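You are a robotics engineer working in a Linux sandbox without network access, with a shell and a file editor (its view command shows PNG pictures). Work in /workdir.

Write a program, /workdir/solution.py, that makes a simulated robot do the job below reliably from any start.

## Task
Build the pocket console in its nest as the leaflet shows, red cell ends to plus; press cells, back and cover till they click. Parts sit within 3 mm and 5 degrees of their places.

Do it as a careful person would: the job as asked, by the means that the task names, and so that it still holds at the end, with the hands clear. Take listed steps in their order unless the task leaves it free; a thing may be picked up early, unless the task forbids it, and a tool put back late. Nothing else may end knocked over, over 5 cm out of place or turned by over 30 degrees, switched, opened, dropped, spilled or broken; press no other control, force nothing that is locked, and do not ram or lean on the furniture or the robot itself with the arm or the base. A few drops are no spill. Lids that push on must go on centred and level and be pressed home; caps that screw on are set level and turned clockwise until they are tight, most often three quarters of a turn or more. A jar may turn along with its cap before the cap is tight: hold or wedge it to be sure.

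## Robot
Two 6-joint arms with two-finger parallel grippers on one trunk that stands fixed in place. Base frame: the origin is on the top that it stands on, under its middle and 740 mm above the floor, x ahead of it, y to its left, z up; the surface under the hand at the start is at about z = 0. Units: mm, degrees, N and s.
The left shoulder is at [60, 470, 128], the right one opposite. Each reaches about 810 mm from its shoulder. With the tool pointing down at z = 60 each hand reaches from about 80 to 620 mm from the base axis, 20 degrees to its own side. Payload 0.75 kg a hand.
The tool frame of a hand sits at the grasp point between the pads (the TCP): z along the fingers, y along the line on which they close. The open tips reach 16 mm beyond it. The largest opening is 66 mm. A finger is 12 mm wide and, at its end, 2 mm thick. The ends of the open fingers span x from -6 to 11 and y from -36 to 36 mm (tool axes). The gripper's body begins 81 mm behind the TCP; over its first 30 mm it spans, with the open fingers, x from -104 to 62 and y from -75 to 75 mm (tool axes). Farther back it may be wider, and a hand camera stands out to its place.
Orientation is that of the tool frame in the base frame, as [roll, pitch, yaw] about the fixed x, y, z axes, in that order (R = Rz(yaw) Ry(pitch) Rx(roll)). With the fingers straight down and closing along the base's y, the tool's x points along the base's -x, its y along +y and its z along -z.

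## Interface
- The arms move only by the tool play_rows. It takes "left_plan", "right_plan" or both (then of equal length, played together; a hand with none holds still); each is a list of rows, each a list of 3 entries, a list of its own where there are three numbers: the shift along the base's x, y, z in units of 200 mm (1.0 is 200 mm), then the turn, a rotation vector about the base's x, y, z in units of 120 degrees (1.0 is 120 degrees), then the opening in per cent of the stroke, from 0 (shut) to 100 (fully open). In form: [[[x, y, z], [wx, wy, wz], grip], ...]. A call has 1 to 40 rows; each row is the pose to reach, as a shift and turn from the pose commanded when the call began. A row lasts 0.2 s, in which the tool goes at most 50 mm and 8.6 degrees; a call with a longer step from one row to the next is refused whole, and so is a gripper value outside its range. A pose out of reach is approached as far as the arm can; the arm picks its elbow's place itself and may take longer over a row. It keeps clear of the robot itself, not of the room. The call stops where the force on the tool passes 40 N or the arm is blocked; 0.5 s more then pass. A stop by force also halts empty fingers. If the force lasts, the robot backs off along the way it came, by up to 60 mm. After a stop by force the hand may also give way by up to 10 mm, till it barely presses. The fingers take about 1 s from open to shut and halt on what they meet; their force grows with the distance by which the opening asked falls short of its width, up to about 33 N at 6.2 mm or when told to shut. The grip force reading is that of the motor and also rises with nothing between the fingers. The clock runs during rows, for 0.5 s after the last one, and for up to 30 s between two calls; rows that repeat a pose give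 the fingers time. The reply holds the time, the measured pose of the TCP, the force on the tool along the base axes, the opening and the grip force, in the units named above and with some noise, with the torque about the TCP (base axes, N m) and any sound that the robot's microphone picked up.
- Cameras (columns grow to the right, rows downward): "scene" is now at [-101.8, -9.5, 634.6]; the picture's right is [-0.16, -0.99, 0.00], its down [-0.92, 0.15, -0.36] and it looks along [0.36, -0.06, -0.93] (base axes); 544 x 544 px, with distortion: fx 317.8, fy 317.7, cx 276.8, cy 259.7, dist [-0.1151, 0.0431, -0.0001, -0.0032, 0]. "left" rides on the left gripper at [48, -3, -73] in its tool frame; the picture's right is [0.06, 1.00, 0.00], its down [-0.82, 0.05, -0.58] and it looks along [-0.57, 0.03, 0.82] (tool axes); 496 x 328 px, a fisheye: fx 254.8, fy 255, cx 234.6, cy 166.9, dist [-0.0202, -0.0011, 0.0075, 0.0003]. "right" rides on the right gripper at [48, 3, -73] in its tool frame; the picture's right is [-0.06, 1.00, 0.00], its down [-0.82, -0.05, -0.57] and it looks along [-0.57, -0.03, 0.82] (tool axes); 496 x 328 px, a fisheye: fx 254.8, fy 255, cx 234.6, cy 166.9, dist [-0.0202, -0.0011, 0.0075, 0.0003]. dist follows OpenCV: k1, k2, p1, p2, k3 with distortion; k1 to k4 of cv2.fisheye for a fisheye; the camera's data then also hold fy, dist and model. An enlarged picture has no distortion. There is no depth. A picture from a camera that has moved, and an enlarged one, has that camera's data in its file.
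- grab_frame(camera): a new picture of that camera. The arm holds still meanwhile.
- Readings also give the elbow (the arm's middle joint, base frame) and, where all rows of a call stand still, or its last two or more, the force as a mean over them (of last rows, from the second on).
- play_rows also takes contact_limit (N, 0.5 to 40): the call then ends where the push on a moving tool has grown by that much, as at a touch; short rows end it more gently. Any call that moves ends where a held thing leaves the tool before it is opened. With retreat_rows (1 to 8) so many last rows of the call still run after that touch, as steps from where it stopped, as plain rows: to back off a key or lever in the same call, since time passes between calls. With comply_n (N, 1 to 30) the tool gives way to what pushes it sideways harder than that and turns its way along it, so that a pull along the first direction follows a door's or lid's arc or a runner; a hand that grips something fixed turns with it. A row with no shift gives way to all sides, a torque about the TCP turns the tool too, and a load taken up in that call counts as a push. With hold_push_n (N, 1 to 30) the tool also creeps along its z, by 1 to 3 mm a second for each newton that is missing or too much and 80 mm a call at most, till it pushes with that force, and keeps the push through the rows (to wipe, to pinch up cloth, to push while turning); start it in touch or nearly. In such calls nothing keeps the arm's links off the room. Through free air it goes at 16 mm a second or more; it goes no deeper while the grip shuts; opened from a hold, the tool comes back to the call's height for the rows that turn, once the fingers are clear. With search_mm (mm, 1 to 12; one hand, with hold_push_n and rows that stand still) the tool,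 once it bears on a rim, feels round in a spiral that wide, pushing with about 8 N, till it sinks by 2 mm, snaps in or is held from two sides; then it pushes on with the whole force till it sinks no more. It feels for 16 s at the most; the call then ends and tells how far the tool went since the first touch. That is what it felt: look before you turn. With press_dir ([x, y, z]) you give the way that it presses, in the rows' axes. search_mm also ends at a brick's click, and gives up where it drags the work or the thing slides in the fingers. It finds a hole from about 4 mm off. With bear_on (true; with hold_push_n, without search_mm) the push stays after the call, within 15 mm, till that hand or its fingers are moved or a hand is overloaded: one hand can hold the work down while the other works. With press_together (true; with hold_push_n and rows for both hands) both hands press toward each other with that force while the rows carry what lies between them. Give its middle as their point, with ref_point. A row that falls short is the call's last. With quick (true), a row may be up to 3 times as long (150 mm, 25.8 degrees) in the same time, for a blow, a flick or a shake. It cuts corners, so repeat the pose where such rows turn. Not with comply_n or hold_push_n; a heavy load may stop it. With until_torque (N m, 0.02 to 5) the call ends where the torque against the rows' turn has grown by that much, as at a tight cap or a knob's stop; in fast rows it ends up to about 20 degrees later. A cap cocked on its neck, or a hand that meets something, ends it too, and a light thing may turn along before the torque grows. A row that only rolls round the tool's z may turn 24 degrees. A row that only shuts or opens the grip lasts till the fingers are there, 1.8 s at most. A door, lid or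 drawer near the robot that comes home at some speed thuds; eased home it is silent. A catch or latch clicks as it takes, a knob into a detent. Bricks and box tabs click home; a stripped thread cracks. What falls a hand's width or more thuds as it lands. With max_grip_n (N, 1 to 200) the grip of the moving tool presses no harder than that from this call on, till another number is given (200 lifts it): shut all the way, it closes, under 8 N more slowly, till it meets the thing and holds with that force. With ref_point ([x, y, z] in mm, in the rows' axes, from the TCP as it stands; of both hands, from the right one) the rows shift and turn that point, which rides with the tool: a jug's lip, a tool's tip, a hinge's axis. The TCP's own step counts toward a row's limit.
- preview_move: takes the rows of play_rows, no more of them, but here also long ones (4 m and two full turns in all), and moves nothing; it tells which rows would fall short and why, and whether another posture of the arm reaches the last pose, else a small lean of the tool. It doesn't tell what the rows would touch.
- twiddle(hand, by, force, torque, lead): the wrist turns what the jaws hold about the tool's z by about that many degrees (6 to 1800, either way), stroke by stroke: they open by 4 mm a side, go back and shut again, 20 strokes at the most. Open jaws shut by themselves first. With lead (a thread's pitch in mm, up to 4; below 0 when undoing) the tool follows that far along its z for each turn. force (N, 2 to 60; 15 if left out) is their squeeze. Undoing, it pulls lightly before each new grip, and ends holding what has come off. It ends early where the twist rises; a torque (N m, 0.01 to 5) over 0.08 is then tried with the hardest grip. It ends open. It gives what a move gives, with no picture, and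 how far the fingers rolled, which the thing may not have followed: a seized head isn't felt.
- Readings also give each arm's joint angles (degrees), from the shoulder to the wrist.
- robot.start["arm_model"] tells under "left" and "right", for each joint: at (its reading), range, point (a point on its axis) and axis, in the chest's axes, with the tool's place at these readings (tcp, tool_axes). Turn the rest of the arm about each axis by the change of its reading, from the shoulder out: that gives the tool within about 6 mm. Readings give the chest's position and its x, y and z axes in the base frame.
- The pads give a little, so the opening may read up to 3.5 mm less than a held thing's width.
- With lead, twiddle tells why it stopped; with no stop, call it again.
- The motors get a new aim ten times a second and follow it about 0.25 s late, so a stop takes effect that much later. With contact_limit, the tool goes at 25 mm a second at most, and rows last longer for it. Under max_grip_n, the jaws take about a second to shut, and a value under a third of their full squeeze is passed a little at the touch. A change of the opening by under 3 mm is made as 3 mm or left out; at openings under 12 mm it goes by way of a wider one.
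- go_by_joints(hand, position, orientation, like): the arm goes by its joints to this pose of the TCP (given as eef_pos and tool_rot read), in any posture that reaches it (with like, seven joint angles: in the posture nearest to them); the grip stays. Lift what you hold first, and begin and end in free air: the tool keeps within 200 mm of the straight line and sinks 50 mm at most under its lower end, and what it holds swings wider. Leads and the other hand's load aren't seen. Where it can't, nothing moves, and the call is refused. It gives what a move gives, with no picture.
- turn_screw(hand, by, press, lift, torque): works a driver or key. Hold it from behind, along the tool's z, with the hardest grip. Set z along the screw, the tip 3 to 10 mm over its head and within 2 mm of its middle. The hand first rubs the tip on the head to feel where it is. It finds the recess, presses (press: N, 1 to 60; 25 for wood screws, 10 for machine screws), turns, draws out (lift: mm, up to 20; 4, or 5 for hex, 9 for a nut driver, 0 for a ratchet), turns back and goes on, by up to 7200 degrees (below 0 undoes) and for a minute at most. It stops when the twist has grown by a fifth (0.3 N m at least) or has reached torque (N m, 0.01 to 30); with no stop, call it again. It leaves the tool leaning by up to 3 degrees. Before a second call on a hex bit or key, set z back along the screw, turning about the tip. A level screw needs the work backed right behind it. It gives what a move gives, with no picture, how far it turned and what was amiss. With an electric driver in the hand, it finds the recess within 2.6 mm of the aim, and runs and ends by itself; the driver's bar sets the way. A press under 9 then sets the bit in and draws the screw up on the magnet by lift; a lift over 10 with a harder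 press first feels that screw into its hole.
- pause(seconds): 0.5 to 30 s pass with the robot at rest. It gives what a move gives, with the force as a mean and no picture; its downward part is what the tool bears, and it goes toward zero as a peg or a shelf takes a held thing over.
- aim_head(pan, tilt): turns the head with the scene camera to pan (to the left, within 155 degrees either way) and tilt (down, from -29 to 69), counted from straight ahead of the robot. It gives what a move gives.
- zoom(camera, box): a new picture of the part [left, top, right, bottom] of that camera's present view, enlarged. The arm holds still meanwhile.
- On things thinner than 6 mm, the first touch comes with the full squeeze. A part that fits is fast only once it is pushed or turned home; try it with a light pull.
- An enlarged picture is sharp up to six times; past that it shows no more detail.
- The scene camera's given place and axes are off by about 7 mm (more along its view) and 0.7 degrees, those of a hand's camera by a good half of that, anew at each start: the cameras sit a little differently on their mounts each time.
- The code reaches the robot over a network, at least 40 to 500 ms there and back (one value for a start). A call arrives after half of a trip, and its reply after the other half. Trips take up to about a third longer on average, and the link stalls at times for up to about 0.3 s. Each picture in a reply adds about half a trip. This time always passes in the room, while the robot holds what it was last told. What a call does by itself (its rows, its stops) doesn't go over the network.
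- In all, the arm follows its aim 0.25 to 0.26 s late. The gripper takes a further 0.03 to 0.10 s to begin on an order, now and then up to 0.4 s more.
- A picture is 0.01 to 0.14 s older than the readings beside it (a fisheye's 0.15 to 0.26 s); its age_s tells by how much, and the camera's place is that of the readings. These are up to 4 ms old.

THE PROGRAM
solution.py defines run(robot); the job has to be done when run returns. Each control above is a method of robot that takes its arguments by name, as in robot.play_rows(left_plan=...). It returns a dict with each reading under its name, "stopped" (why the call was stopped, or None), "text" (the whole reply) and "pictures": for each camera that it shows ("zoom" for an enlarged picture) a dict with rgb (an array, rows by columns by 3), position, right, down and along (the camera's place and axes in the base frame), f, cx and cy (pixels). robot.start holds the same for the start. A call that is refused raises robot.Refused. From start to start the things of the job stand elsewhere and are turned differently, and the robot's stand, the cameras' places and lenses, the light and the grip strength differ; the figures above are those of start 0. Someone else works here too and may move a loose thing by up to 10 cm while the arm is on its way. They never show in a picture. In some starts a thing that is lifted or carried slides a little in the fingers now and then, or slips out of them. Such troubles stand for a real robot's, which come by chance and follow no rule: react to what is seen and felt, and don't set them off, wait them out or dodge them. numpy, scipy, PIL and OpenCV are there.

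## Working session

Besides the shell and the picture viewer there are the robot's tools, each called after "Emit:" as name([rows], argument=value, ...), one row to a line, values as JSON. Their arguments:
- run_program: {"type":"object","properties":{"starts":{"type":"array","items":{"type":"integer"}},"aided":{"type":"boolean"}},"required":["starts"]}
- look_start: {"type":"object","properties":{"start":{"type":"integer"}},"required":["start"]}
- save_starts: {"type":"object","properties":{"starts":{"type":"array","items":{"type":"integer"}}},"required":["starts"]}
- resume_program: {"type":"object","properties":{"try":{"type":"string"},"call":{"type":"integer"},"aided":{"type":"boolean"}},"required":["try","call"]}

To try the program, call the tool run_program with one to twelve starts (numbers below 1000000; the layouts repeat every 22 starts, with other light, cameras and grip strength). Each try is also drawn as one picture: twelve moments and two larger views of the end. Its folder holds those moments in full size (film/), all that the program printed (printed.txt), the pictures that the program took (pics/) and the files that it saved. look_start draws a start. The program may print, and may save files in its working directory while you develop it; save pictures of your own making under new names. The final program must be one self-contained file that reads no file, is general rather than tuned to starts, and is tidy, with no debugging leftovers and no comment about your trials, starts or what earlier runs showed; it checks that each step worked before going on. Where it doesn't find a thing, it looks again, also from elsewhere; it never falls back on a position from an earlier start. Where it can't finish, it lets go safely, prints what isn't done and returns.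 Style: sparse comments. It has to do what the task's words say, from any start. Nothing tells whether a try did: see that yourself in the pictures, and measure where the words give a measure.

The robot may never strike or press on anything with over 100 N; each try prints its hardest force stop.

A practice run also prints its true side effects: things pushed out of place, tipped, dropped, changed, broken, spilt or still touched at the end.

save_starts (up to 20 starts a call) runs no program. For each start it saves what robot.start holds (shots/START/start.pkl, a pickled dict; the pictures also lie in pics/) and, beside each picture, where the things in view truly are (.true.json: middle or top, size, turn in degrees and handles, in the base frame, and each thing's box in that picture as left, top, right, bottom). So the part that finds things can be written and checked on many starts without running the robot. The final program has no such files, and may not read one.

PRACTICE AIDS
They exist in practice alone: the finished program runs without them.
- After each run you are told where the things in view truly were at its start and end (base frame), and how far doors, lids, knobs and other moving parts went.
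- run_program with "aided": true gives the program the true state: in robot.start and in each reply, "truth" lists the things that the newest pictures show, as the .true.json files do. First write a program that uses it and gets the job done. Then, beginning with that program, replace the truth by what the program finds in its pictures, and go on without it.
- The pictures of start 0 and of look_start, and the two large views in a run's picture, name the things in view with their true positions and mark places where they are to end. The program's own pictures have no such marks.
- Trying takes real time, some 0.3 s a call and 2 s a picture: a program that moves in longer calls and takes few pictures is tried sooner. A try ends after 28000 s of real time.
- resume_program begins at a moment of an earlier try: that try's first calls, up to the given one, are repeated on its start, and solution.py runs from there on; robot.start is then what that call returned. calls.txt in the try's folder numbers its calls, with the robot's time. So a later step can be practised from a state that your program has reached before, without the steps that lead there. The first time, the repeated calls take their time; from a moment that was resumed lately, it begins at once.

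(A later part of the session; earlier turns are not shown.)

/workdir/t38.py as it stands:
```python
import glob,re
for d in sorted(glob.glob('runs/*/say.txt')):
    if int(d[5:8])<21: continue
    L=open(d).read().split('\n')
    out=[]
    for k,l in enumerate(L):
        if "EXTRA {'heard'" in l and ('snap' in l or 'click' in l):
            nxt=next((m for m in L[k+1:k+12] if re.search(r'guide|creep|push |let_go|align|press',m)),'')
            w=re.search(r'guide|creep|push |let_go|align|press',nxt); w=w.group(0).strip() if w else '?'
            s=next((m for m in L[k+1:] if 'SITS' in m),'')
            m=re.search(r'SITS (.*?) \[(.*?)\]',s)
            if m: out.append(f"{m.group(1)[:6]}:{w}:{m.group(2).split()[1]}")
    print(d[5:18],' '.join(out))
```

Emit:
run_program(starts=[210,211,212,213,214,215,216,217,218,219,220,221])

```text
start 210: the program ran to its end; ended at 1913 s after 1444 calls; force stops 1, the hardest at 40 N; side effects: none; picture: runs/050_start210/film.png
truly, at the start (base frame, mm): screen module middle [192.0, -219.0, 14.0], turned -90.0 degrees; small speaker middle [62.0, -339.0, 11.0], turned -168.0 degrees; cross keycap middle [128.0, -251.0, 14.0], turned -112.0 degrees; round orange keycap middle [206.0, -181.0, 10.0], turned -90.0 degrees; round teal keycap middle [69.0, -164.0, 6.0], turned -104.0 degrees; shoulder keycap middle [90.0, -231.0, 15.0], turned -90.0 degrees; shoulder keycap middle [90.0, -295.0, 15.0], turned -90.0 degrees; round contact pad middle [194.0, -325.0, 13.0], turned -90.0 degrees; oval contact pad middle [138.0, -323.0, 13.0], turned -90.0 degrees; console main board middle [160.0, 216.0, 20.0], turned -101.0 degrees; small cell middle [95.0, 181.0, 14.0], turned -101.0 degrees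; small cell middle [63.0, 187.0, 14.0], turned -101.0 degrees; console back middle [233.0, 202.0, 12.0], turned -101.0 degrees; battery cover middle [96.0, 274.0, 15.0], turned -101.0 degrees; pocket console leaflet middle [415.0, -142.0, 133.0], turned -77.0 degrees; console face middle [170.0, -30.0, 29.0], turned -90.0 degrees
truly, at the end (base frame, mm): console back middle [170.0, -29.0, 40.0], turned -90.0 degrees; battery cover middle [170.0, -29.0, 50.0], turned -90.0 degrees; key tray middle [140.0, -265.0, 15.0], turned -90.0 degrees; board tray middle [158.0, 216.0, 15.0], turned -101.0 degrees; yellow cloth middle [289.0, 487.0, 16.0], its own corners [[265.0, 555.0, 1.0], [214.0, 472.0, 1.0], [344.0, 367.0, 1.0], [384.0, 545.0, 1.0]], 34% lying open; orange t-shirt middle [299.0, -530.0, 30.0], its own corners (two of the hem, then the upper outer ends) [[221.0, -509.0, 2.0], [288.0, -559.0, 5.0], [286.0, -615.0, 1.0], [243.0, -441.0, 1.0]], the middle of its top edge [396.0, -555.0, 9.0], 18% lying open; pocket console leaflet middle [415.0, -142.0, 133.0], turned -77.0 degrees; console face middle [170.0, -29.0, 29.0], turned -90.0 degrees; assembly nest middle [170.0, -30.0, 13.0], turned -90.0 degrees; teal handheld middle [220.0, 660.0, 9.0], turned 0.0 degrees

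start 211: the program ran to its end; ended at 1305 s after 1202 calls; force stops 0; side effects: none; picture: runs/050_start211/film.png
truly, at the start (base frame, mm): screen module middle [178.0, -218.0, 14.0], turned -87.0 degrees; small speaker middle [52.0, -194.0, 8.0], turned 113.0 degrees; cross keycap middle [111.0, -179.0, 14.0], turned 145.0 degrees; round orange keycap middle [126.0, -248.0, 16.0], turned -87.0 degrees; round teal keycap middle [181.0, -297.0, 10.0], turned 2.0 degrees; shoulder keycap middle [76.0, -235.0, 15.0], turned -87.0 degrees; shoulder keycap middle [80.0, -299.0, 15.0], turned -87.0 degrees; round contact pad middle [186.0, -323.0, 13.0], turned -87.0 degrees; oval contact pad middle [130.0, -324.0, 13.0], turned -87.0 degrees; console main board middle [150.0, 211.0, 20.0], turned -111.0 degrees; small cell middle [80.0, 189.0, 14.0], turned -111.0 degrees; small cell middle [50.0, 200.0, 14.0], turned -111.0 degrees; console back middle [219.0, 184.0, 12.0], turned -111.0 degrees; battery cover middle [98.0, 280.0, 15.0], turned -111.0 degrees; yellow cloth middle [289.0, 487.0, 16.0], its own corners [[265.0, 555.0, 1.0], [214.0, 472.0, 1.0], [344.0, 367.0, 1.0], [384.0, 545.0, 1.0]], 34% lying open; key tray middle [128.0, -266.0, 15.0], turned -87.0 degrees
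truly, at the end (base frame, mm): console back middle [170.0, -29.0, 40.0], turned -90.0 degrees; battery cover middle [170.0, -29.0, 50.0], turned -90.0 degrees; key tray middle [128.0, -266.0, 15.0], turned -87.0 degrees; board tray middle [149.0, 211.0, 15.0], turned -111.0 degrees; yellow cloth middle [289.0, 487.0, 16.0], its own corners [[265.0, 555.0, 1.0], [214.0, 472.0, 1.0], [344.0, 367.0, 1.0], [384.0, 545.0, 1.0]], 34% lying open; orange t-shirt middle [299.0, -530.0, 30.0], its own corners (two of the hem, then the upper outer ends) [[221.0, -509.0, 2.0], [288.0, -559.0, 5.0], [286.0, -615.0, 1.0], [243.0, -441.0, 1.0]], the middle of its top edge [396.0, -555.0, 9.0], 18% lying open; console face middle [170.0, -29.0, 29.0], turned -90.0 degrees; assembly nest middle [170.0, -30.0, 13.0], turned -90.0 degrees; teal handheld middle [220.0, 660.0, 9.0], turned 0.0 degrees; pocket console leaflet middle [426.0, -29.0, 133.0], turned -93.0 degrees

start 212: the program ran to its end; ended at 1438 s after 1268 calls; force stops 0; side effects: none; picture: runs/050_start212/film.png
truly, at the start (base frame, mm): screen module middle [192.0, -219.0, 14.0], turned -90.0 degrees; small speaker middle [141.0, -282.0, 14.0], turned -87.0 degrees; cross keycap middle [77.0, -186.0, 10.0], turned -63.0 degrees; round orange keycap middle [61.0, -337.0, 10.0], turned 176.0 degrees; round teal keycap middle [44.0, -250.0, 6.0], turned -85.0 degrees; shoulder keycap middle [90.0, -231.0, 15.0], turned -90.0 degrees; shoulder keycap middle [90.0, -295.0, 15.0], turned -90.0 degrees; round contact pad middle [194.0, -325.0, 13.0], turned -90.0 degrees; oval contact pad middle [138.0, -323.0, 13.0], turned -90.0 degrees; console main board middle [147.0, 205.0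, 20.0], turned -103.0 degrees; small cell middle [80.0, 173.0, 14.0], turned -103.0 degrees; small cell middle [49.0, 180.0, 14.0], turned -103.0 degrees; console back middle [219.0, 189.0, 12.0], turned -103.0 degrees; battery cover middle [84.0, 266.0, 15.0], turned -103.0 degrees; orange t-shirt middle [299.0, -530.0, 30.0], its own corners (two of the hem, then the upper outer ends) [[221.0, -509.0, 2.0], [288.0, -559.0, 5.0], [286.0, -615.0, 1.0], [243.0, -441.0, 1.0]], the middle of its top edge [396.0, -555.0, 9.0], 18% lying open; yellow cloth middle [289.0, 487.0, 16.0], its own corners [[265.0, 555.0, 1.0], [214.0, 472.0, 1.0], [344.0, 367.0, 1.0], [384.0, 545.0, 1.0]], 34% lying open
truly, at the end (base frame, mm): shoulder keycap middle [198.0, -81.0, 27.0], turned -90.0 degrees; console back middle [170.0, -29.0, 40.0], turned -91.0 degrees; battery cover middle [170.0, -29.0, 50.0], turned -91.0 degrees; key tray middle [140.0, -265.0, 15.0], turned -90.0 degrees; board tray middle [145.0, 206.0, 15.0], turned -103.0 degrees; yellow cloth middle [289.0, 487.0, 16.0], its own corners [[265.0, 555.0, 1.0], [214.0, 472.0, 1.0], [344.0, 367.0, 1.0], [384.0, 545.0, 1.0]], 34% lying open; orange t-shirt middle [299.0, -530.0, 30.0], its own corners (two of the hem, then the upper outer ends) [[221.0, -509.0, 2.0], [288.0, -559.0, 5.0], [286.0, -615.0, 1.0], [243.0, -441.0, 1.0]], the middle of its top edge [396.0, -555.0, 9.0], 18% lying open; console face middle [170.0, -29.0, 29.0], turned -90.0 degrees; assembly nest middle [170.0, -30.0, 13.0], turned -90.0 degrees; teal handheld middle [220.0, 660.0, 9.0], turned 0.0 degrees; pocket console leaflet middle [416.0, 22.0, 133.0], turned -93.0 degrees; brown mailer right inner wall middle [76.0, 719.0, 2.0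], turned to 0.0 degrees (shut 90.0, open 0.0)
truly, parts that move: brown mailer right inner wall turns from 90 (shut) to 0 (open) degrees: 0 at the start, 0 to 0 on the way, 0 at the end

start 213: the program ran to its end; ended at 339 s after 231 calls; force stops 0; side effects: none; picture: runs/050_start213/film.png
truly, at the start (base frame, mm): screen module middle [192.0, -219.0, 14.0], turned -90.0 degrees; small speaker middle [31.0, -193.0, 4.0], turned 9.0 degrees; cross keycap middle [194.0, -279.0, 16.0], turned -90.0 degrees; round orange keycap middle [161.0, -278.0, 10.0], turned 27.0 degrees; round teal keycap middle [133.0, -179.0, 10.0], turned -44.0 degrees; shoulder keycap middle [90.0, -231.0, 15.0], turned -90.0 degrees; shoulder keycap middle [90.0, -295.0, 15.0], turned -90.0 degrees; round contact pad middle [194.0, -325.0, 13.0], turned -90.0 degrees; oval contact pad middle [138.0, -323.0, 13.0], turned -90.0 degrees; console main board middle [131.0, 191.0, 20.0], turned -85.0 degrees; small cell middle [77.0, 140.0, 14.0], turned -85.0 degrees; small cell middle [45.0, 138.0, 14.0], turned -85.0 degrees; console back middle [204.0, 197.0, 12.0], turned -85.0 degrees; battery cover middle [53.0, 231.0, 15.0], turned -85.0 degrees; yellow cloth middle [289.0, 487.0, 16.0], its own corners [[265.0, 555.0, 1.0], [214.0, 472.0, 1.0], [344.0, 367.0, 1.0], [384.0, 545.0, 1.0]], 34% lying open; orange t-shirt middle [299.0, -530.0, 30.0], its own corners (two of the hem, then the upper outer ends) [[221.0, -509.0, 2.0], [288.0, -559.0, 5.0], [286.0, -615.0, 1.0], [243.0, -441.0, 1.0]], the middle of its top edge [396.0, -555.0, 9.0], 18% lying open
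truly, at the end (base frame, mm): screen module middle [192.0, -219.0, 14.0], turned -90.0 degrees; small speaker middle [29.0, -187.0, 4.0], turned 8.0 degrees; cross keycap middle [194.0, -279.0, 16.0], turned -90.0 degrees; round orange keycap middle [161.0, -278.0, 10.0], turned 27.0 degrees; round teal keycap middle [133.0, -179.0, 10.0], turned -44.0 degrees; shoulder keycap middle [90.0, -231.0, 15.0], turned -90.0 degrees; shoulder keycap middle [90.0, -295.0, 15.0], turned -90.0 degrees; round contact pad middle [194.0, -325.0, 13.0], turned -90.0 degrees; oval contact pad middle [138.0, -323.0, 13.0], turned -90.0 degrees; console main board middle [131.0, 191.0, 20.0], turned -85.0 degrees; small cell middle [77.0, 140.0, 14.0], turned -85.0 degrees; small cell middle [45.0, 138.0, 14.0], turned -85.0 degrees; console back middle [204.0, 197.0, 12.0], turned -85.0 degrees; battery cover middle [53.0, 231.0, 15.0], turned -85.0 degrees; key tray middle [140.0, -265.0, 15.0], turned -90.0 degrees; console face middle [170.0, -30.0, 29.0], turned -90.0 degrees
Stopped because the right hand has no way to [ 124. -207.   32.]. Not fitted: speaker, screen, teal key, orange key, cross key, left shoulder key, right shoulder key, oval pad, round pad, board, far cell, near cell, back, cover.

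start 214: the program ran to its end; ended at 1672 s after 1368 calls; force stops 0; side effects: none; picture: runs/050_start214/film.png
truly, at the start (base frame, mm): screen module middle [192.0, -219.0, 14.0], turned -90.0 degrees; small speaker middle [178.0, -164.0, 9.0], turned -179.0 degrees; cross keycap middle [194.0, -279.0, 16.0], turned -90.0 degrees; round orange keycap middle [154.0, -277.0, 10.0], turned 1.0 degrees; round teal keycap middle [69.0, -349.0, 10.0], turned -104.0 degrees; shoulder keycap middle [90.0, -231.0, 15.0], turned -90.0 degrees; shoulder keycap middle [90.0, -295.0, 15.0], turned -90.0 degrees; round contact pad middle [194.0, -325.0, 13.0], turned -90.0 degrees; oval contact pad middle [138.0, -323.0, 13.0], turned -90.0 degrees; console main board middle [137.0, 250.0, 20.0], turned -72.0 degrees; small cell middle [96.0, 188.0, 14.0], turned -72.0 degrees; small cell middle [66.0, 178.0, 14.0], turned -72.0 degrees; console back middle [207.0, 273.0, 12.0], turned -72.0 degrees; battery cover middle [52.0, 270.0, 15.0], turned -72.0 degrees; pocket console leaflet middle [423.0, -100.0, 133.0], turned -85.0 degrees; console face middle [170.0, -30.0, 29.0], turned -90.0 degrees
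truly, at the end (base frame, mm): console back middle [170.0, -29.0, 40.0], turned -90.0 degrees; battery cover middle [170.0, -29.0, 50.0], turned -90.0 degrees; key tray middle [140.0, -265.0, 15.0], turned -90.0 degrees; board tray middle [135.0, 249.0, 15.0], turned -72.0 degrees; yellow cloth middle [289.0, 487.0, 16.0], its own corners [[265.0, 555.0, 1.0], [214.0, 472.0, 1.0], [344.0, 367.0, 1.0], [384.0, 545.0, 1.0]], 34% lying open; orange t-shirt middle [299.0, -530.0, 30.0], its own corners (two of the hem, then the upper outer ends) [[221.0, -509.0, 2.0], [288.0, -559.0, 5.0], [286.0, -615.0, 1.0], [243.0, -441.0, 1.0]], the middle of its top edge [396.0, -555.0, 9.0], 18% lying open; pocket console leaflet middle [423.0, -100.0, 133.0], turned -85.0 degrees; console face middle [170.0, -29.0, 29.0], turned -90.0 degrees; assembly nest middle [170.0, -30.0, 13.0], turned -90.0 degrees; teal handheld middle [220.0, 660.0, 9.0], turned 0.0 degrees

start 215: the program ran to its end; ended at 1426 s after 1302 calls; force stops 0; side effects: none; picture: runs/050_start215/film.png
truly, at the start (base frame, mm): screen module middle [192.0, -219.0, 14.0], turned -90.0 degrees; small speaker middle [65.0, -349.0, 11.0], turned -17.0 degrees; cross keycap middle [69.0, -187.0, 10.0], turned 8.0 degrees; round orange keycap middle [188.0, -159.0, 6.0], turned -12.0 degrees; round teal keycap middle [112.0, -186.0, 10.0], turned -180.0 degrees; shoulder keycap middle [90.0, -231.0, 15.0], turned -90.0 degrees; shoulder keycap middle [90.0, -295.0, 15.0], turned -90.0 degrees; round contact pad middle [194.0, -325.0, 13.0], turned -90.0 degrees; oval contact pad middle [138.0, -323.0, 13.0], turned -90.0 degrees; console main board middle [134.0, 199.0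, 20.0], turned -100.0 degrees; small cell middle [69.0, 163.0, 14.0], turned -100.0 degrees; small cell middle [38.0, 168.0, 14.0], turned -100.0 degrees; console back middle [207.0, 186.0, 12.0], turned -100.0 degrees; battery cover middle [69.0, 256.0, 15.0], turned -100.0 degrees; pocket console leaflet middle [429.0, -36.0, 133.0], turned -93.0 degrees; console face middle [170.0, -30.0, 29.0], turned -90.0 degrees
truly, at the end (base frame, mm): console back middle [170.0, -29.0, 40.0], turned -90.0 degrees; battery cover middle [170.0, -29.0, 50.0], turned -90.0 degrees; key tray middle [140.0, -265.0, 15.0], turned -90.0 degrees; board tray middle [132.0, 199.0, 15.0], turned -100.0 degrees; yellow cloth middle [290.0, 486.0, 16.0], its own corners [[265.0, 555.0, 1.0], [214.0, 472.0, 1.0], [344.0, 367.0, 1.0], [384.0, 545.0, 1.0]], 34% lying open; orange t-shirt middle [298.0, -530.0, 30.0], its own corners (two of the hem, then the upper outer ends) [[221.0, -510.0, 2.0], [288.0, -559.0, 5.0], [286.0, -616.0, 1.0], [243.0, -441.0, 1.0]], the middle of its top edge [396.0, -555.0, 9.0], 18% lying open; console face middle [170.0, -29.0, 29.0], turned -90.0 degrees; assembly nest middle [170.0, -30.0, 13.0], turned -90.0 degrees; teal handheld middle [220.0, 660.0, 9.0], turned 0.0 degrees; pocket console leaflet middle [429.0, -36.0, 133.0], turned -93.0 degrees; brown mailer right inner wall middle [76.0, 719.0, 2.0], turned to 0.0 degrees (shut 90.0, open 0.0)
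truly, parts that move: brown mailer right inner wall turns from 90 (shut) to 0 (open) degrees: 0 at the start, 0 to 0 on the way, 0 at the end

start 216: the program ran to its end; ended at 1664 s after 1242 calls; force stops 0; side effects: none; picture: runs/050_start216/film.png
truly, at the start (base frame, mm): screen module middle [192.0, -219.0, 14.0], turned -90.0 degrees; small speaker middle [95.0, -192.0, 8.0], turned -81.0 degrees; cross keycap middle [194.0, -279.0, 16.0], turned -90.0 degrees; round orange keycap middle [174.0, -162.0, 6.0], turned 36.0 degrees; round teal keycap middle [58.0, -161.0, 6.0], turned 140.0 degrees; shoulder keycap middle [90.0, -231.0, 15.0], turned -90.0 degrees; shoulder keycap middle [90.0, -295.0, 15.0], turned -90.0 degrees; round contact pad middle [194.0, -325.0, 13.0], turned -90.0 degrees; oval contact pad middle [138.0, -323.0, 13.0], turned -90.0 degrees; console main board middle [153.0, 208.0, 20.0], turned -97.0 degrees; small cell middle [90.0, 170.0, 14.0], turned -97.0 degrees; small cell middle [58.0, 174.0, 14.0], turned -97.0 degrees; console back middle [227.0, 199.0, 12.0], turned -97.0 degrees; battery cover middle [86.0, 263.0, 15.0], turned -97.0 degrees; pocket console leaflet middle [419.0, 51.0, 133.0], turned -85.0 degrees; console face middle [170.0, -30.0, 29.0], turned -90.0 degrees
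truly, at the end (base frame, mm): console back middle [169.0, -30.0, 40.0], turned -90.0 degrees; battery cover middle [169.0, -30.0, 50.0], turned -90.0 degrees; key tray middle [140.0, -265.0, 15.0], turned -90.0 degrees; board tray middle [151.0, 208.0, 15.0], turned -97.0 degrees; yellow cloth middle [290.0, 486.0, 16.0], its own corners [[265.0, 555.0, 1.0], [214.0, 472.0, 1.0], [344.0, 367.0, 1.0], [384.0, 545.0, 1.0]], 34% lying open; orange t-shirt middle [298.0, -530.0, 30.0], its own corners (two of the hem, then the upper outer ends) [[221.0, -510.0, 2.0], [288.0, -559.0, 5.0], [286.0, -616.0, 1.0], [243.0, -441.0, 1.0]], the middle of its top edge [396.0, -555.0, 9.0], 18% lying open; console face middle [169.0, -30.0, 29.0], turned -90.0 degrees; assembly nest middle [170.0, -30.0, 13.0], turned -90.0 degrees; pocket console leaflet middle [419.0, 51.0, 133.0], turned -85.0 degrees; teal handheld middle [220.0, 660.0, 9.0], turned 0.0 degrees

start 217: the program ran to its end; ended at 1527 s after 1251 calls; force stops 0; side effects: none; picture: runs/050_start217/film.png
truly, at the start (base frame, mm): screen module middle [192.0, -219.0, 14.0], turned -90.0 degrees; small speaker middle [87.0, -346.0, 8.0], turned -23.0 degrees; cross keycap middle [43.0, -225.0, 11.0], turned -105.0 degrees; round orange keycap middle [86.0, -197.0, 10.0], turned -114.0 degrees; round teal keycap middle [158.0, -223.0, 10.0], turned -116.0 degrees; shoulder keycap middle [90.0, -231.0, 15.0], turned -90.0 degrees; shoulder keycap middle [90.0, -295.0, 15.0], turned -90.0 degrees; round contact pad middle [194.0, -325.0, 13.0], turned -90.0 degrees; oval contact pad middle [138.0, -323.0, 13.0], turned -90.0 degrees; console main board middle [127.0, 195.0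, 20.0], turned -89.0 degrees; small cell middle [70.0, 148.0, 14.0], turned -89.0 degrees; small cell middle [38.0, 147.0, 14.0], turned -89.0 degrees; console back middle [201.0, 197.0, 12.0], turned -89.0 degrees; battery cover middle [52.0, 240.0, 15.0], turned -89.0 degrees; pocket console leaflet middle [420.0, 3.0, 133.0], turned -86.0 degrees; console face middle [170.0, -30.0, 29.0], turned -90.0 degrees
truly, at the end (base frame, mm): console back middle [170.0, -30.0, 40.0], turned -90.0 degrees; battery cover middle [170.0, -30.0, 50.0], turned -90.0 degrees; key tray middle [140.0, -265.0, 15.0], turned -90.0 degrees; board tray middle [125.0, 195.0, 15.0], turned -89.0 degrees; yellow cloth middle [290.0, 486.0, 16.0], its own corners [[265.0, 555.0, 1.0], [214.0, 472.0, 1.0], [344.0, 367.0, 1.0], [384.0, 545.0, 1.0]], 34% lying open; orange t-shirt middle [298.0, -530.0, 30.0], its own corners (two of the hem, then the upper outer ends) [[221.0, -510.0, 2.0], [288.0, -559.0, 5.0], [286.0, -616.0, 1.0], [243.0, -441.0, 1.0]], the middle of its top edge [396.0, -555.0, 9.0], 18% lying open; console face middle [170.0, -30.0, 29.0], turned -90.0 degrees; assembly nest middle [170.0, -30.0, 13.0], turned -90.0 degrees; teal handheld middle [220.0, 660.0, 9.0], turned 0.0 degrees; pocket console leaflet middle [420.0, 3.0, 133.0], turned -86.0 degrees

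start 218: the program ran to its end; ended at 2384 s after 1808 calls; force stops 0; side effects: none; picture: runs/050_start218/film.png
truly, at the start (base frame, mm): screen module middle [192.0, -219.0, 14.0], turned -90.0 degrees; small speaker middle [140.0, -189.0, 8.0], turned -93.0 degrees; cross keycap middle [44.0, -204.0, 11.0], turned 178.0 degrees; round orange keycap middle [137.0, -367.0, 6.0], turned -24.0 degrees; round teal keycap middle [143.0, -232.0, 10.0], turned 71.0 degrees; shoulder keycap middle [90.0, -231.0, 15.0], turned -90.0 degrees; shoulder keycap middle [90.0, -295.0, 15.0], turned -90.0 degrees; round contact pad middle [194.0, -325.0, 13.0], turned -90.0 degrees; oval contact pad middle [138.0, -323.0, 13.0], turned -90.0 degrees; console main board middle [142.0, 180.0, 20.0], turned -90.0 degrees; small cell middle [84.0, 134.0, 14.0], turned -90.0 degrees; small cell middle [52.0, 134.0, 14.0], turned -90.0 degrees; console back middle [216.0, 179.0, 12.0], turned -90.0 degrees; battery cover middle [68.0, 226.0, 15.0], turned -90.0 degrees; orange t-shirt middle [298.0, -530.0, 30.0], its own corners (two of the hem, then the upper outer ends) [[221.0, -510.0, 2.0], [288.0, -559.0, 5.0], [286.0, -616.0, 1.0], [243.0, -441.0, 1.0]], the middle of its top edge [396.0, -555.0, 9.0], 18% lying open; yellow cloth middle [290.0, 486.0, 16.0], its own corners [[265.0, 555.0, 1.0], [214.0, 472.0, 1.0], [344.0, 367.0, 1.0], [384.0, 545.0, 1.0]], 34% lying open
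truly, at the end (base frame, mm): console back middle [170.0, -29.0, 40.0], turned -90.0 degrees; battery cover middle [170.0, -29.0, 50.0], turned -90.0 degrees; key tray middle [140.0, -265.0, 15.0], turned -90.0 degrees; yellow cloth middle [290.0, 486.0, 16.0], its own corners [[265.0, 555.0, 1.0], [214.0, 472.0, 1.0], [344.0, 367.0, 1.0], [384.0, 545.0, 1.0]], 34% lying open; board tray middle [140.0, 180.0, 15.0], turned -90.0 degrees; orange t-shirt middle [298.0, -530.0, 30.0], its own corners (two of the hem, then the upper outer ends) [[221.0, -510.0, 2.0], [288.0, -559.0, 5.0], [286.0, -616.0, 1.0], [243.0, -441.0, 1.0]], the middle of its top edge [396.0, -555.0, 9.0], 18% lying open; console face middle [170.0, -29.0, 29.0], turned -90.0 degrees; assembly nest middle [170.0, -30.0, 13.0], turned -90.0 degrees; teal handheld middle [220.0, 660.0, 9.0], turned 0.0 degrees; pocket console leaflet middle [427.0, -20.0, 133.0], turned -85.0 degrees

start 219: the program ran to its end; ended at 1307 s after 1207 calls; force stops 0; side effects: none; picture: runs/050_start219/film.png
truly, at the start (base frame, mm): screen module middle [192.0, -219.0, 14.0], turned -90.0 degrees; small speaker middle [108.0, -181.0, 11.0], turned -139.0 degrees; cross keycap middle [57.0, -253.0, 14.0], turned -149.0 degrees; round orange keycap middle [189.0, -172.0, 16.0], turned -12.0 degrees; round teal keycap middle [66.0, -350.0, 10.0], turned 71.0 degrees; shoulder keycap middle [90.0, -231.0, 15.0], turned -90.0 degrees; shoulder keycap middle [90.0, -295.0, 15.0], turned -90.0 degrees; round contact pad middle [194.0, -325.0, 13.0], turned -90.0 degrees; oval contact pad middle [138.0, -323.0, 13.0], turned -90.0 degrees; console main board middle [141.0,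 201.0, 20.0], turned -93.0 degrees; small cell middle [80.0, 158.0, 14.0], turned -93.0 degrees; small cell middle [48.0, 160.0, 14.0], turned -93.0 degrees; console back middle [214.0, 197.0, 12.0], turned -93.0 degrees; battery cover middle [69.0, 251.0, 15.0], turned -93.0 degrees; pocket console leaflet middle [429.0, -96.0, 133.0], turned -96.0 degrees; console face middle [170.0, -30.0, 29.0], turned -90.0 degrees
truly, at the end (base frame, mm): console back middle [170.0, -30.0, 40.0], turned -90.0 degrees; battery cover middle [170.0, -30.0, 50.0], turned -90.0 degrees; key tray middle [140.0, -265.0, 15.0], turned -90.0 degrees; board tray middle [139.0, 201.0, 15.0], turned -93.0 degrees; yellow cloth middle [290.0, 486.0, 16.0], its own corners [[265.0, 555.0, 1.0], [214.0, 472.0, 1.0], [344.0, 367.0, 1.0], [384.0, 545.0, 1.0]], 34% lying open; orange t-shirt middle [298.0, -530.0, 30.0], its own corners (two of the hem, then the upper outer ends) [[221.0, -510.0, 2.0], [288.0, -559.0, 5.0], [286.0, -616.0, 1.0], [243.0, -441.0, 1.0]], the middle of its top edge [396.0, -555.0, 9.0], 18% lying open; pocket console leaflet middle [429.0, -96.0, 133.0], turned -96.0 degrees; console face middle [170.0, -30.0, 29.0], turned -90.0 degrees; assembly nest middle [170.0, -30.0, 13.0], turned -90.0 degrees; teal handheld middle [220.0, 660.0, 9.0], turned 0.0 degrees

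start 220: the program ran to its end; ended at 1470 s after 1640 calls; force stops 1, the hardest at 40 N; side effects: none; picture: runs/050_start220/film.png
truly, at the start (base frame, mm): screen module middle [192.0, -219.0, 14.0], turned -90.0 degrees; small speaker middle [95.0, -337.0, 8.0], turned 138.0 degrees; cross keycap middle [139.0, -371.0, 8.0], turned -45.0 degrees; round orange keycap middle [59.0, -238.0, 10.0], turned 62.0 degrees; round teal keycap middle [86.0, -182.0, 10.0], turned -112.0 degrees; shoulder keycap middle [90.0, -231.0, 15.0], turned -90.0 degrees; shoulder keycap middle [90.0, -295.0, 15.0], turned -90.0 degrees; round contact pad middle [194.0, -325.0, 13.0], turned -90.0 degrees; oval contact pad middle [138.0, -323.0, 13.0], turned -90.0 degrees; console main board middle [145.0, 195.0, 20.0], turned -94.0 degrees; small cell middle [84.0, 153.0, 14.0], turned -94.0 degrees; small cell middle [52.0, 155.0, 14.0], turned -94.0 degrees; console back middle [219.0, 190.0, 12.0], turned -94.0 degrees; battery cover middle [75.0, 246.0, 15.0], turned -94.0 degrees; yellow cloth middle [290.0, 486.0, 16.0], its own corners [[265.0, 555.0, 1.0], [214.0, 472.0, 1.0], [344.0, 367.0, 1.0], [384.0, 545.0, 1.0]], 34% lying open; teal handheld middle [220.0, 660.0, 9.0], turned 0.0 degrees
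truly, at the end (base frame, mm): console back middle [170.0, -30.0, 40.0], turned -90.0 degrees; battery cover middle [170.0, -30.0, 50.0], turned -90.0 degrees; key tray middle [140.0, -265.0, 15.0], turned -90.0 degrees; board tray middle [144.0, 195.0, 15.0], turned -94.0 degrees; yellow cloth middle [290.0, 486.0, 16.0], its own corners [[265.0, 555.0, 1.0], [214.0, 472.0, 1.0], [344.0, 367.0, 1.0], [384.0, 545.0, 1.0]], 34% lying open; orange t-shirt middle [298.0, -530.0, 30.0], its own corners (two of the hem, then the upper outer ends) [[221.0, -510.0, 2.0], [288.0, -559.0, 5.0], [286.0, -616.0, 1.0], [243.0, -441.0, 1.0]], the middle of its top edge [396.0, -555.0, 9.0], 18% lying open; console face middle [170.0, -30.0, 29.0], turned -90.0 degrees; assembly nest middle [170.0, -30.0, 13.0], turned -90.0 degrees; pocket console leaflet middle [428.0, 59.0, 133.0], turned -94.0 degrees; teal handheld middle [220.0, 660.0, 9.0], turned 0.0 degrees; brown mailer right inner wall middle [76.0, 719.0, 2.0], turned to 0.0 degrees (shut 90.0, open 0.0)
truly, parts that move: brown mailer right inner wall turns from 90 (shut) to 0 (open) degrees: 0 at the start, 0 to 0 on the way, 0 at the end

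start 221: the program ran to its end; ended at 1887 s after 1332 calls; force stops 0; side effects: none; picture: runs/050_start221/film.png
truly, at the start (base frame, mm): screen module middle [192.0, -219.0, 14.0], turned -90.0 degrees; small speaker middle [62.0, -183.0, 11.0], turned 61.0 degrees; cross keycap middle [91.0, -335.0, 10.0], turned 82.0 degrees; round orange keycap middle [136.0, -161.0, 6.0], turned -33.0 degrees; round teal keycap middle [43.0, -210.0, 6.0], turned 55.0 degrees; shoulder keycap middle [90.0, -231.0, 15.0], turned -90.0 degrees; shoulder keycap middle [90.0, -295.0, 15.0], turned -90.0 degrees; round contact pad middle [194.0, -325.0, 13.0], turned -90.0 degrees; oval contact pad middle [138.0, -323.0, 13.0], turned -90.0 degrees; console main board middle [136.0, 226.0, 20.0], turned -93.0 degrees; small cell middle [76.0, 183.0, 14.0], turned -93.0 degrees; small cell middle [44.0, 185.0, 14.0], turned -93.0 degrees; console back middle [210.0, 222.0, 12.0], turned -93.0 degrees; battery cover middle [65.0, 276.0, 15.0], turned -93.0 degrees; pocket console leaflet middle [419.0, 84.0, 133.0], turned -91.0 degrees; console face middle [170.0, -30.0, 29.0], turned -90.0 degrees
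truly, at the end (base frame, mm): shoulder keycap middle [197.0, -81.0, 27.0], turned -90.0 degrees; console back middle [170.0, -29.0, 40.0], turned -90.0 degrees; battery cover middle [170.0, -29.0, 50.0], turned -90.0 degrees; key tray middle [141.0, -265.0, 15.0], turned -90.0 degrees; board tray middle [134.0, 226.0, 15.0], turned -93.0 degrees; yellow cloth middle [289.0, 487.0, 16.0], its own corners [[265.0, 555.0, 1.0], [214.0, 472.0, 1.0], [344.0, 367.0, 1.0], [384.0, 545.0, 1.0]], 34% lying open; orange t-shirt middle [299.0, -530.0, 30.0], its own corners (two of the hem, then the upper outer ends) [[221.0, -509.0, 2.0], [288.0, -559.0, 5.0], [286.0, -615.0, 1.0], [243.0, -441.0, 1.0]], the middle of its top edge [396.0, -555.0, 9.0], 18% lying open; pocket console leaflet middle [419.0, 84.0, 133.0], turned -91.0 degrees; console face middle [170.0, -29.0, 29.0], turned -90.0 degrees; assembly nest middle [170.0, -30.0, 13.0], turned -90.0 degrees; teal handheld middle [220.0, 660.0, 9.0], turned 0.0 degrees; brown mailer right inner wall middle [76.0, 719.0, 2.0], turned to 0.0 degrees (shut 90.0, open 0.0)
truly, parts that move: brown mailer right inner wall turns from 90 (shut) to 0 (open) degrees: 0 at the start, 0 to 0 on the way, 0 at the end
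```

```bash
cd /workdir; cut -c1-190 runs/050_start213/say.txt | grep -v " obs " | sed -n 12,75p
```

```text
 140+19 #61   study speaker [  28.82 -189.45    9.97] [6] -> True
 129+30 #61  locate speaker [7] -> None
   0+159#61 take_stock [44] -> None
 159+0  #61     resting right speaker [0] -> <151.2 -206.8 16.1 l91>
 159+0  #61     resting right speaker [0] -> <150.4 -206.8 17.1 l98>
 159+0  #61     resting right speaker [0] -> <123.2 -206.7 16.3 l92>
 159+0  #61     resting right speaker [0] -> <149.4 -206.8 18.0 l106>
 159+0  #61     resting right speaker [0] -> <124.2 -206.7 17.3 l100>
 159+0  #61    choose_grasp right speaker [0] -> (grip18/2.4 <-0.6 -0.6 3.4 l38> 26)
 213+0  #63    align <30.2 -190.8 4.8 l142> [0] -> None [  7.17  -5.6  -10.45] [ 0.1 -0.1  0.2]
 213+2  #63    creep <27.3 -188.6 9.5 l142> [2] -> None [ 0.19 -0.19 -1.22] [ 0.  -0.   0.3]
 214+5  #63    guide <30.2 -190.8 4.8 l142> [5] -> 0.22 [ 0.32 -0.37  0.09] [-0.4 -0.2 -0.1]
     in hand #64 True [0.75, 0.75] [-1.44 -0.12  2.19 -0.15 -0.23 -0.11] at [-2.06 -0.11  2.33] hold z 2.31 w 16.7
 222+3  #64    guide <29.8 -190.8 9.7 l143> [3] -> -0.14 [ 0.6  -0.38  0.36] [0.7 0.4 0.1]
 159+68 #64   pick right speaker [16] -> None
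     in hand #65 True [0.65, 0.65, 0.76] [-0.03 -0.04 -0.02  0.16 -0.12  0.13] at [-2.09 -0.16  2.31] hold z 2.31 w 16.7
 228+0  #65    resting right speaker [0] -> <123.2 -206.7 16.2 l92>
 228+0  #65   set_down right [0] -> !! the right hand has no way to [ 124. -207.   32.]
 159+68 #65  attempt speaker [17] -> !! the right hand has no way to [ 124. -207.   32.]
 234+0  #65    resting right speaker [0] -> <123.2 -206.7 16.2 l92>
 234+0  #65   set_down right [0] -> !! the right hand has no way to [ 124. -207.   32.]
 228+7  #65  recover [3] -> !! the right hand has no way to [ 124. -207.   32.]
 240+0  #65    resting right speaker [0] -> <123.2 -206.7 16.2 l92>
 240+0  #65   set_down right [0] -> !! the right hand has no way to [ 124. -207.   32.]
 234+6  #65  recover [3] -> !! the right hand has no way to [ 124. -207.   32.]
 246+0  #65    resting right speaker [0] -> <123.2 -206.7 16.2 l92>
 246+0  #65   set_down right [0] -> !! the right hand has no way to [ 124. -207.   32.]
 240+6  #65  recover [3] -> !! the right hand has no way to [ 124. -207.   32.]
 251+0  #65    resting right speaker [0] -> <123.2 -206.7 16.2 l92>
 251+0  #65   set_down right [0] -> !! the right hand has no way to [ 124. -207.   32.]
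 246+5  #65  recover [2] -> !! the right hand has no way to [ 124. -207.   32.]
 255+0  #65    resting right speaker [0] -> <123.2 -206.7 16.2 l92>
 255+0  #65   set_down right [0] -> !! the right hand has no way to [ 124. -207.   32.]
 251+4  #65  recover [2] -> !! the right hand has no way to [ 124. -207.   32.]
 260+0  #65    resting right speaker [0] -> <123.2 -206.7 16.2 l92>
 260+0  #65   set_down right [0] -> !! the right hand has no way to [ 124. -207.   32.]
 255+4  #65  recover [2] -> !! the right hand has no way to [ 124. -207.   32.]
 264+0  #65    resting right speaker [0] -> <123.2 -206.7 16.2 l92>
 264+0  #65   set_down right [0] -> !! the right hand has no way to [ 124. -207.   32.]
 260+4  #65  recover [2] -> !! the right hand has no way to [ 124. -207.   32.]
 269+0  #65    resting right speaker [0] -> <123.2 -206.7 16.2 l92>
 269+0  #65   set_down right [0] -> !! the right hand has no way to [ 124. -207.   32.]
 264+5  #65  recover [2] -> !! the right hand has no way to [ 124. -207.   32.]
 274+0  #65    resting right speaker [0] -> <123.2 -206.7 16.2 l92>
 274+0  #65   set_down right [0] -> !! the right hand has no way to [ 124. -207.   32.]
 269+4  #65  recover [2] -> !! the right hand has no way to [ 124. -207.   32.]
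 278+0  #65    resting right speaker [0] -> <123.2 -206.7 16.2 l92>
 278+0  #65   set_down right [0] -> !! the right hand has no way to [ 124. -207.   32.]
 274+5  #65  recover [2] -> !! the right hand has no way to [ 124. -207.   32.]
 283+0  #65    resting right speaker [0] -> <123.2 -206.7 16.2 l92>
 283+0  #65   set_down right [0] -> !! the right hand has no way to [ 124. -207.   32.]
 278+5  #65  recover [2] -> !! the right hand has no way to [ 124. -207.   32.]
     WALL 465 cpu 114
 159+124#65 fit_in speaker [42] -> !! the right hand has no way to [ 124. -207.   32.]
 288+0  #65   resting right speaker [0] -> <123.2 -206.7 16.2 l92>
 288+0  #65  set_down right [0] -> !! the right hand has no way to [ 124. -207.   32.]
 283+5  #65 recover [2] -> !! the right hand has no way to [ 124. -207.   32.]
 293+0  #65   resting right speaker [0] -> <123.2 -206.7 16.2 l92>
 293+0  #65  set_down right [0] -> !! the right hand has no way to [ 124. -207.   32.]
 288+5  #65 recover [2] -> !! the right hand has no way to [ 124. -207.   32.]
 298+0  #65   resting right speaker [0] -> <123.2 -206.7 16.2 l92>
 298+0  #65  set_down right [0] -> !! the right hand has no way to [ 124. -207.   32.]
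 293+5  #65 recover [2] -> !! the right hand has no way to [ 124. -207.   32.]
 298+35 #65 guide <25.7 -187.3 0.0 l144> [33] -> 3.23 [-2.56 -1.88 -4.65] [-2.   0.1  0.2]
```

```bash
cd /workdir; python t38.py | grep ^050; for n in 210 211 212 214 215 216 217 218 219 220 221; do echo == $n; grep "!!\|EXTRA {} \|thud" runs/050_start$n/say.txt | grep -v "attempt\|fit_in\|TEXT" | cut -c1-170; done
```

```text
050_start210/ far ce:push:0.1 near c:push:0.2 back:push:0.1 cover:push:0.5
050_start211/ far ce:guide:0.2 near c:guide:1.5 back:push:0.6 cover:push:0.8
050_start212/ far ce:guide:0.1 near c:push:1. back:push:0.2 cover:push:0.9
050_start213/ 
050_start214/ far ce:guide:0.3 near c:guide:1.3 back:push:0.3 cover:push:1.1
050_start215/ far ce:guide:0.4 near c:guide:0.2 back:push:0.3 cover:push:0.9
050_start216/ far ce:guide:0.3 near c:guide:0.1 back:push:0.2 cover:push:0.7
050_start217/ far ce:guide:0.2 near c:guide:0.4 back:push:0.4 cover:push:0.9
050_start218/ far ce:guide:0.1 near c:push:0.1 back:push:1.5 cover:push:0.8
050_start219/ far ce:push:0.3 near c:guide:0.7 back:push:0.8 cover:guide:0.9
050_start220/ far ce:guide:0.1 near c:guide:0.6 back:push:0.3 cover:push:0.9
050_start221/ far ce:push:0.1 near c:push:0. back:push:0.1 cover:push:0.6
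== 210
 739+10 #122  pick right cross key [2] -> !! the cross key is not where it was
     EXTRA {} stopped in row 1 (left hand): the force on the tool passed its limit at 40 N (the readings are from after the stop); the commanded pose is now the measured 
== 211
== 212
== 214
== 215
== 216
== 217
== 218
  90+20 #33   study orange key [ 141.7  -364.59   10.13] [3] -> !! the right arm fell short
1325+18 #200  pick right right shoulder key [2] -> !! the right shoulder key is not where it was
== 219
== 220
     EXTRA {} stopped in row 1 (right hand): the force on the tool passed its limit at 40 N (the readings are from after the stop); the commanded pose is now the measured
 376+31 #99   pick right orange key [11] -> !! the right arm was stopped: stopped in row 1 (right hand): the force on the tool passed its limit at 40 N (the readings are 
== 221
```

```bash
cd /workdir; sed -n 1,60p mock.py; grep -l "\.way(" t*.py
```

```text
"""python mock.py START [file]: runs solution.py on a crude local robot"""
import sys,os,pickle,json,glob,time,copy
import numpy as np
S=int(sys.argv[1]); path=os.path.abspath(sys.argv[2] if len(sys.argv)>2 else 'solution.py')
os.makedirs(f'/workdir/mockrun/{S}',exist_ok=True); os.chdir(f'/workdir/mockrun/{S}')
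for f in glob.glob('*'): os.remove(f)
exec(compile(''.join(open(f).read() for f in sorted(glob.glob('/workdir/src/[a-g]_*.py'))),'mocksrc','exec'))
rng=np.random.default_rng(S)
class Robot:
    class Refused(Exception): pass
    def __init__(s):
        s.start=st=pickle.load(open(f'/workdir/shots/{S}/start.pkl','rb')); s.t=0.0; s.n=0
        th={}
        for f in sorted(glob.glob(f'/workdir/shots/{S}/pics/*.true.json')):
            for t in json.load(open(f))['things']:
                if abs(t['centre'][1])<450: th[t['name']]=t
        P=lambda n:shift(*th[n]['centre'][:2])@turn(z=th[n]['yaw']+90)
        class Fx: pass
        s.fx=[Fx(),Fx(),Fx()]
        for f,T in zip(s.fx,(P('console face') if 'console face' in th else shift(170,-30),P('screen module')@shift(-52,-46),P('console main board')@shift(-2,0))): f.T=T
        s.parts=parts_list(*s.fx); s.static=[TABLE,FEET,(face_shape(),s.fx[0].T),(nest_shape(),s.fx[0].T),(key_tray_shape(),s.fx[1].T),(board_tray_shape(),s.fx[2].T)]
        s.pose={}
        for p in s.parts:
            if p.on: s.pose[p]=p.T
            if p.name=='back': s.pose[p]=P('console back')@shift(z=4)
            if not p.on:
                t=[v for k,v in th.items() if p.name.split()[0] in k][0]; best=None
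                for az in range(0,360,15):
                    T=shift(*t['centre'])@turn(z=az)@turn(y=t['tilt'])@turn(z=t['yaw']-az)@shift(*-p.shape.middle)
                    c=min(sh.clearance(apply(inv(B)@T,p.points),3) for sh,B in s.static)+rng.random()*.2
                    if best is None or c>best[0]: best=c,T
                s.pose[p]=best[1]; s.fall(p,False)
        s.A={}
        for n in('left','right'):
            a=Fx(); a.ch=Chain(st['arm_model'][n],shift(z=128)); a.cmd=pose(st[n+'_eef_pos'],Rotation.from_euler('xyz',st[n+'_tool_rot'],degrees=True).as_matrix())
            a.qc=a.ch.ik(a.cmd,np.array(st[n+'_joint angles'])[a.ch.live]); a.q=a.qc.copy(); a.off=rng.normal(size=6)*[.5,.4,.3,2.5,2.5,2.5]; a.w=66.; a.held=None; a.jit=np.zeros(3); a.mid=np.zeros(6); a.bias=rng.normal(size=6)*[.03,.1,.07,.03,.05,.05]; a.band=np.array([.28,1,.5,.14,.25,.15])*(1+rng.normal(size=6)*.12); s.solid=True
            a.cam=inv(a.cmd@TIP)@View(st['pictures'][n]).T; a.true=nudge(a.cam,rng.normal(size=6)*[2,2,2,.3,.3,.3]); s.A[n]=a
        s.head=View(st['pictures']['scene']).T; s.head_true=nudge(s.head,rng.normal(size=6)*[4,4,5,.4,.4,.4])
    def others(s,p): return s.static+[(o.shape,T) for o,T in s.pose.items() if o is not p]
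    def fall(s,p,right=True):
        T=s.pose[p]
        if right:
            goal=(s.pose[p.base] if p.base in s.pose else p.base.T)@p.seat; d=gap(goal,p.like(T,goal))
            if np.linalg.norm(d[:2])<1.3 and abs(d[2])<3 and np.linalg.norm(d[3:])<25: s.pose[p]=p.like(goal,T); return
        if right and lean(T)<32: m=apply(T,p.shape.middle); T=shift(*m)@pose(R=between(T[:3,2],[0,0,1]))@shift(*-m)@T
        c=lambda T:min(sh.clearance(apply(inv(B)@T,p.points),3) for sh,B in s.others(p)); k=0
        while c(T)<-.3 and k<8: T=shift(z=.2)@T; k+=1
        for _ in range(60):
            if c(shift(z=-.15)@T)<-.1: break
            T=shift(z=-max(.15,c(T)))@T
        s.pose[p]=T
    def hand(s,a): return a.ch.fk(a.q+a.off)@TIP
    def reply(s,**k):
        r=dict(time=s.t,stopped=None,text='',**k)
        for n,a in s.A.items():
            T=a.ch.fk(a.q); r.update({n+'_eef_pos':list(T[:3,3].round(1)),n+'_tool_rot':list(Rotation.from_matrix(T[:3,:3]).as_euler('xyz',degrees=True).round(1)),n+'_joint angles':list(np.insert(a.q,2,0).round(1)),n+'_grip_width':a.w,n+'_ft_force':[0,0,0],n+'_finger_force':0})
        return r
    def preview_move(s,**k):
        n=[x for x in k if x.endswith('_plan')][0]; a=s.A[n[:-5]]; assert len(k[n])<=40; json.dumps(k)
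        for d,w,_ in k[n]:
```

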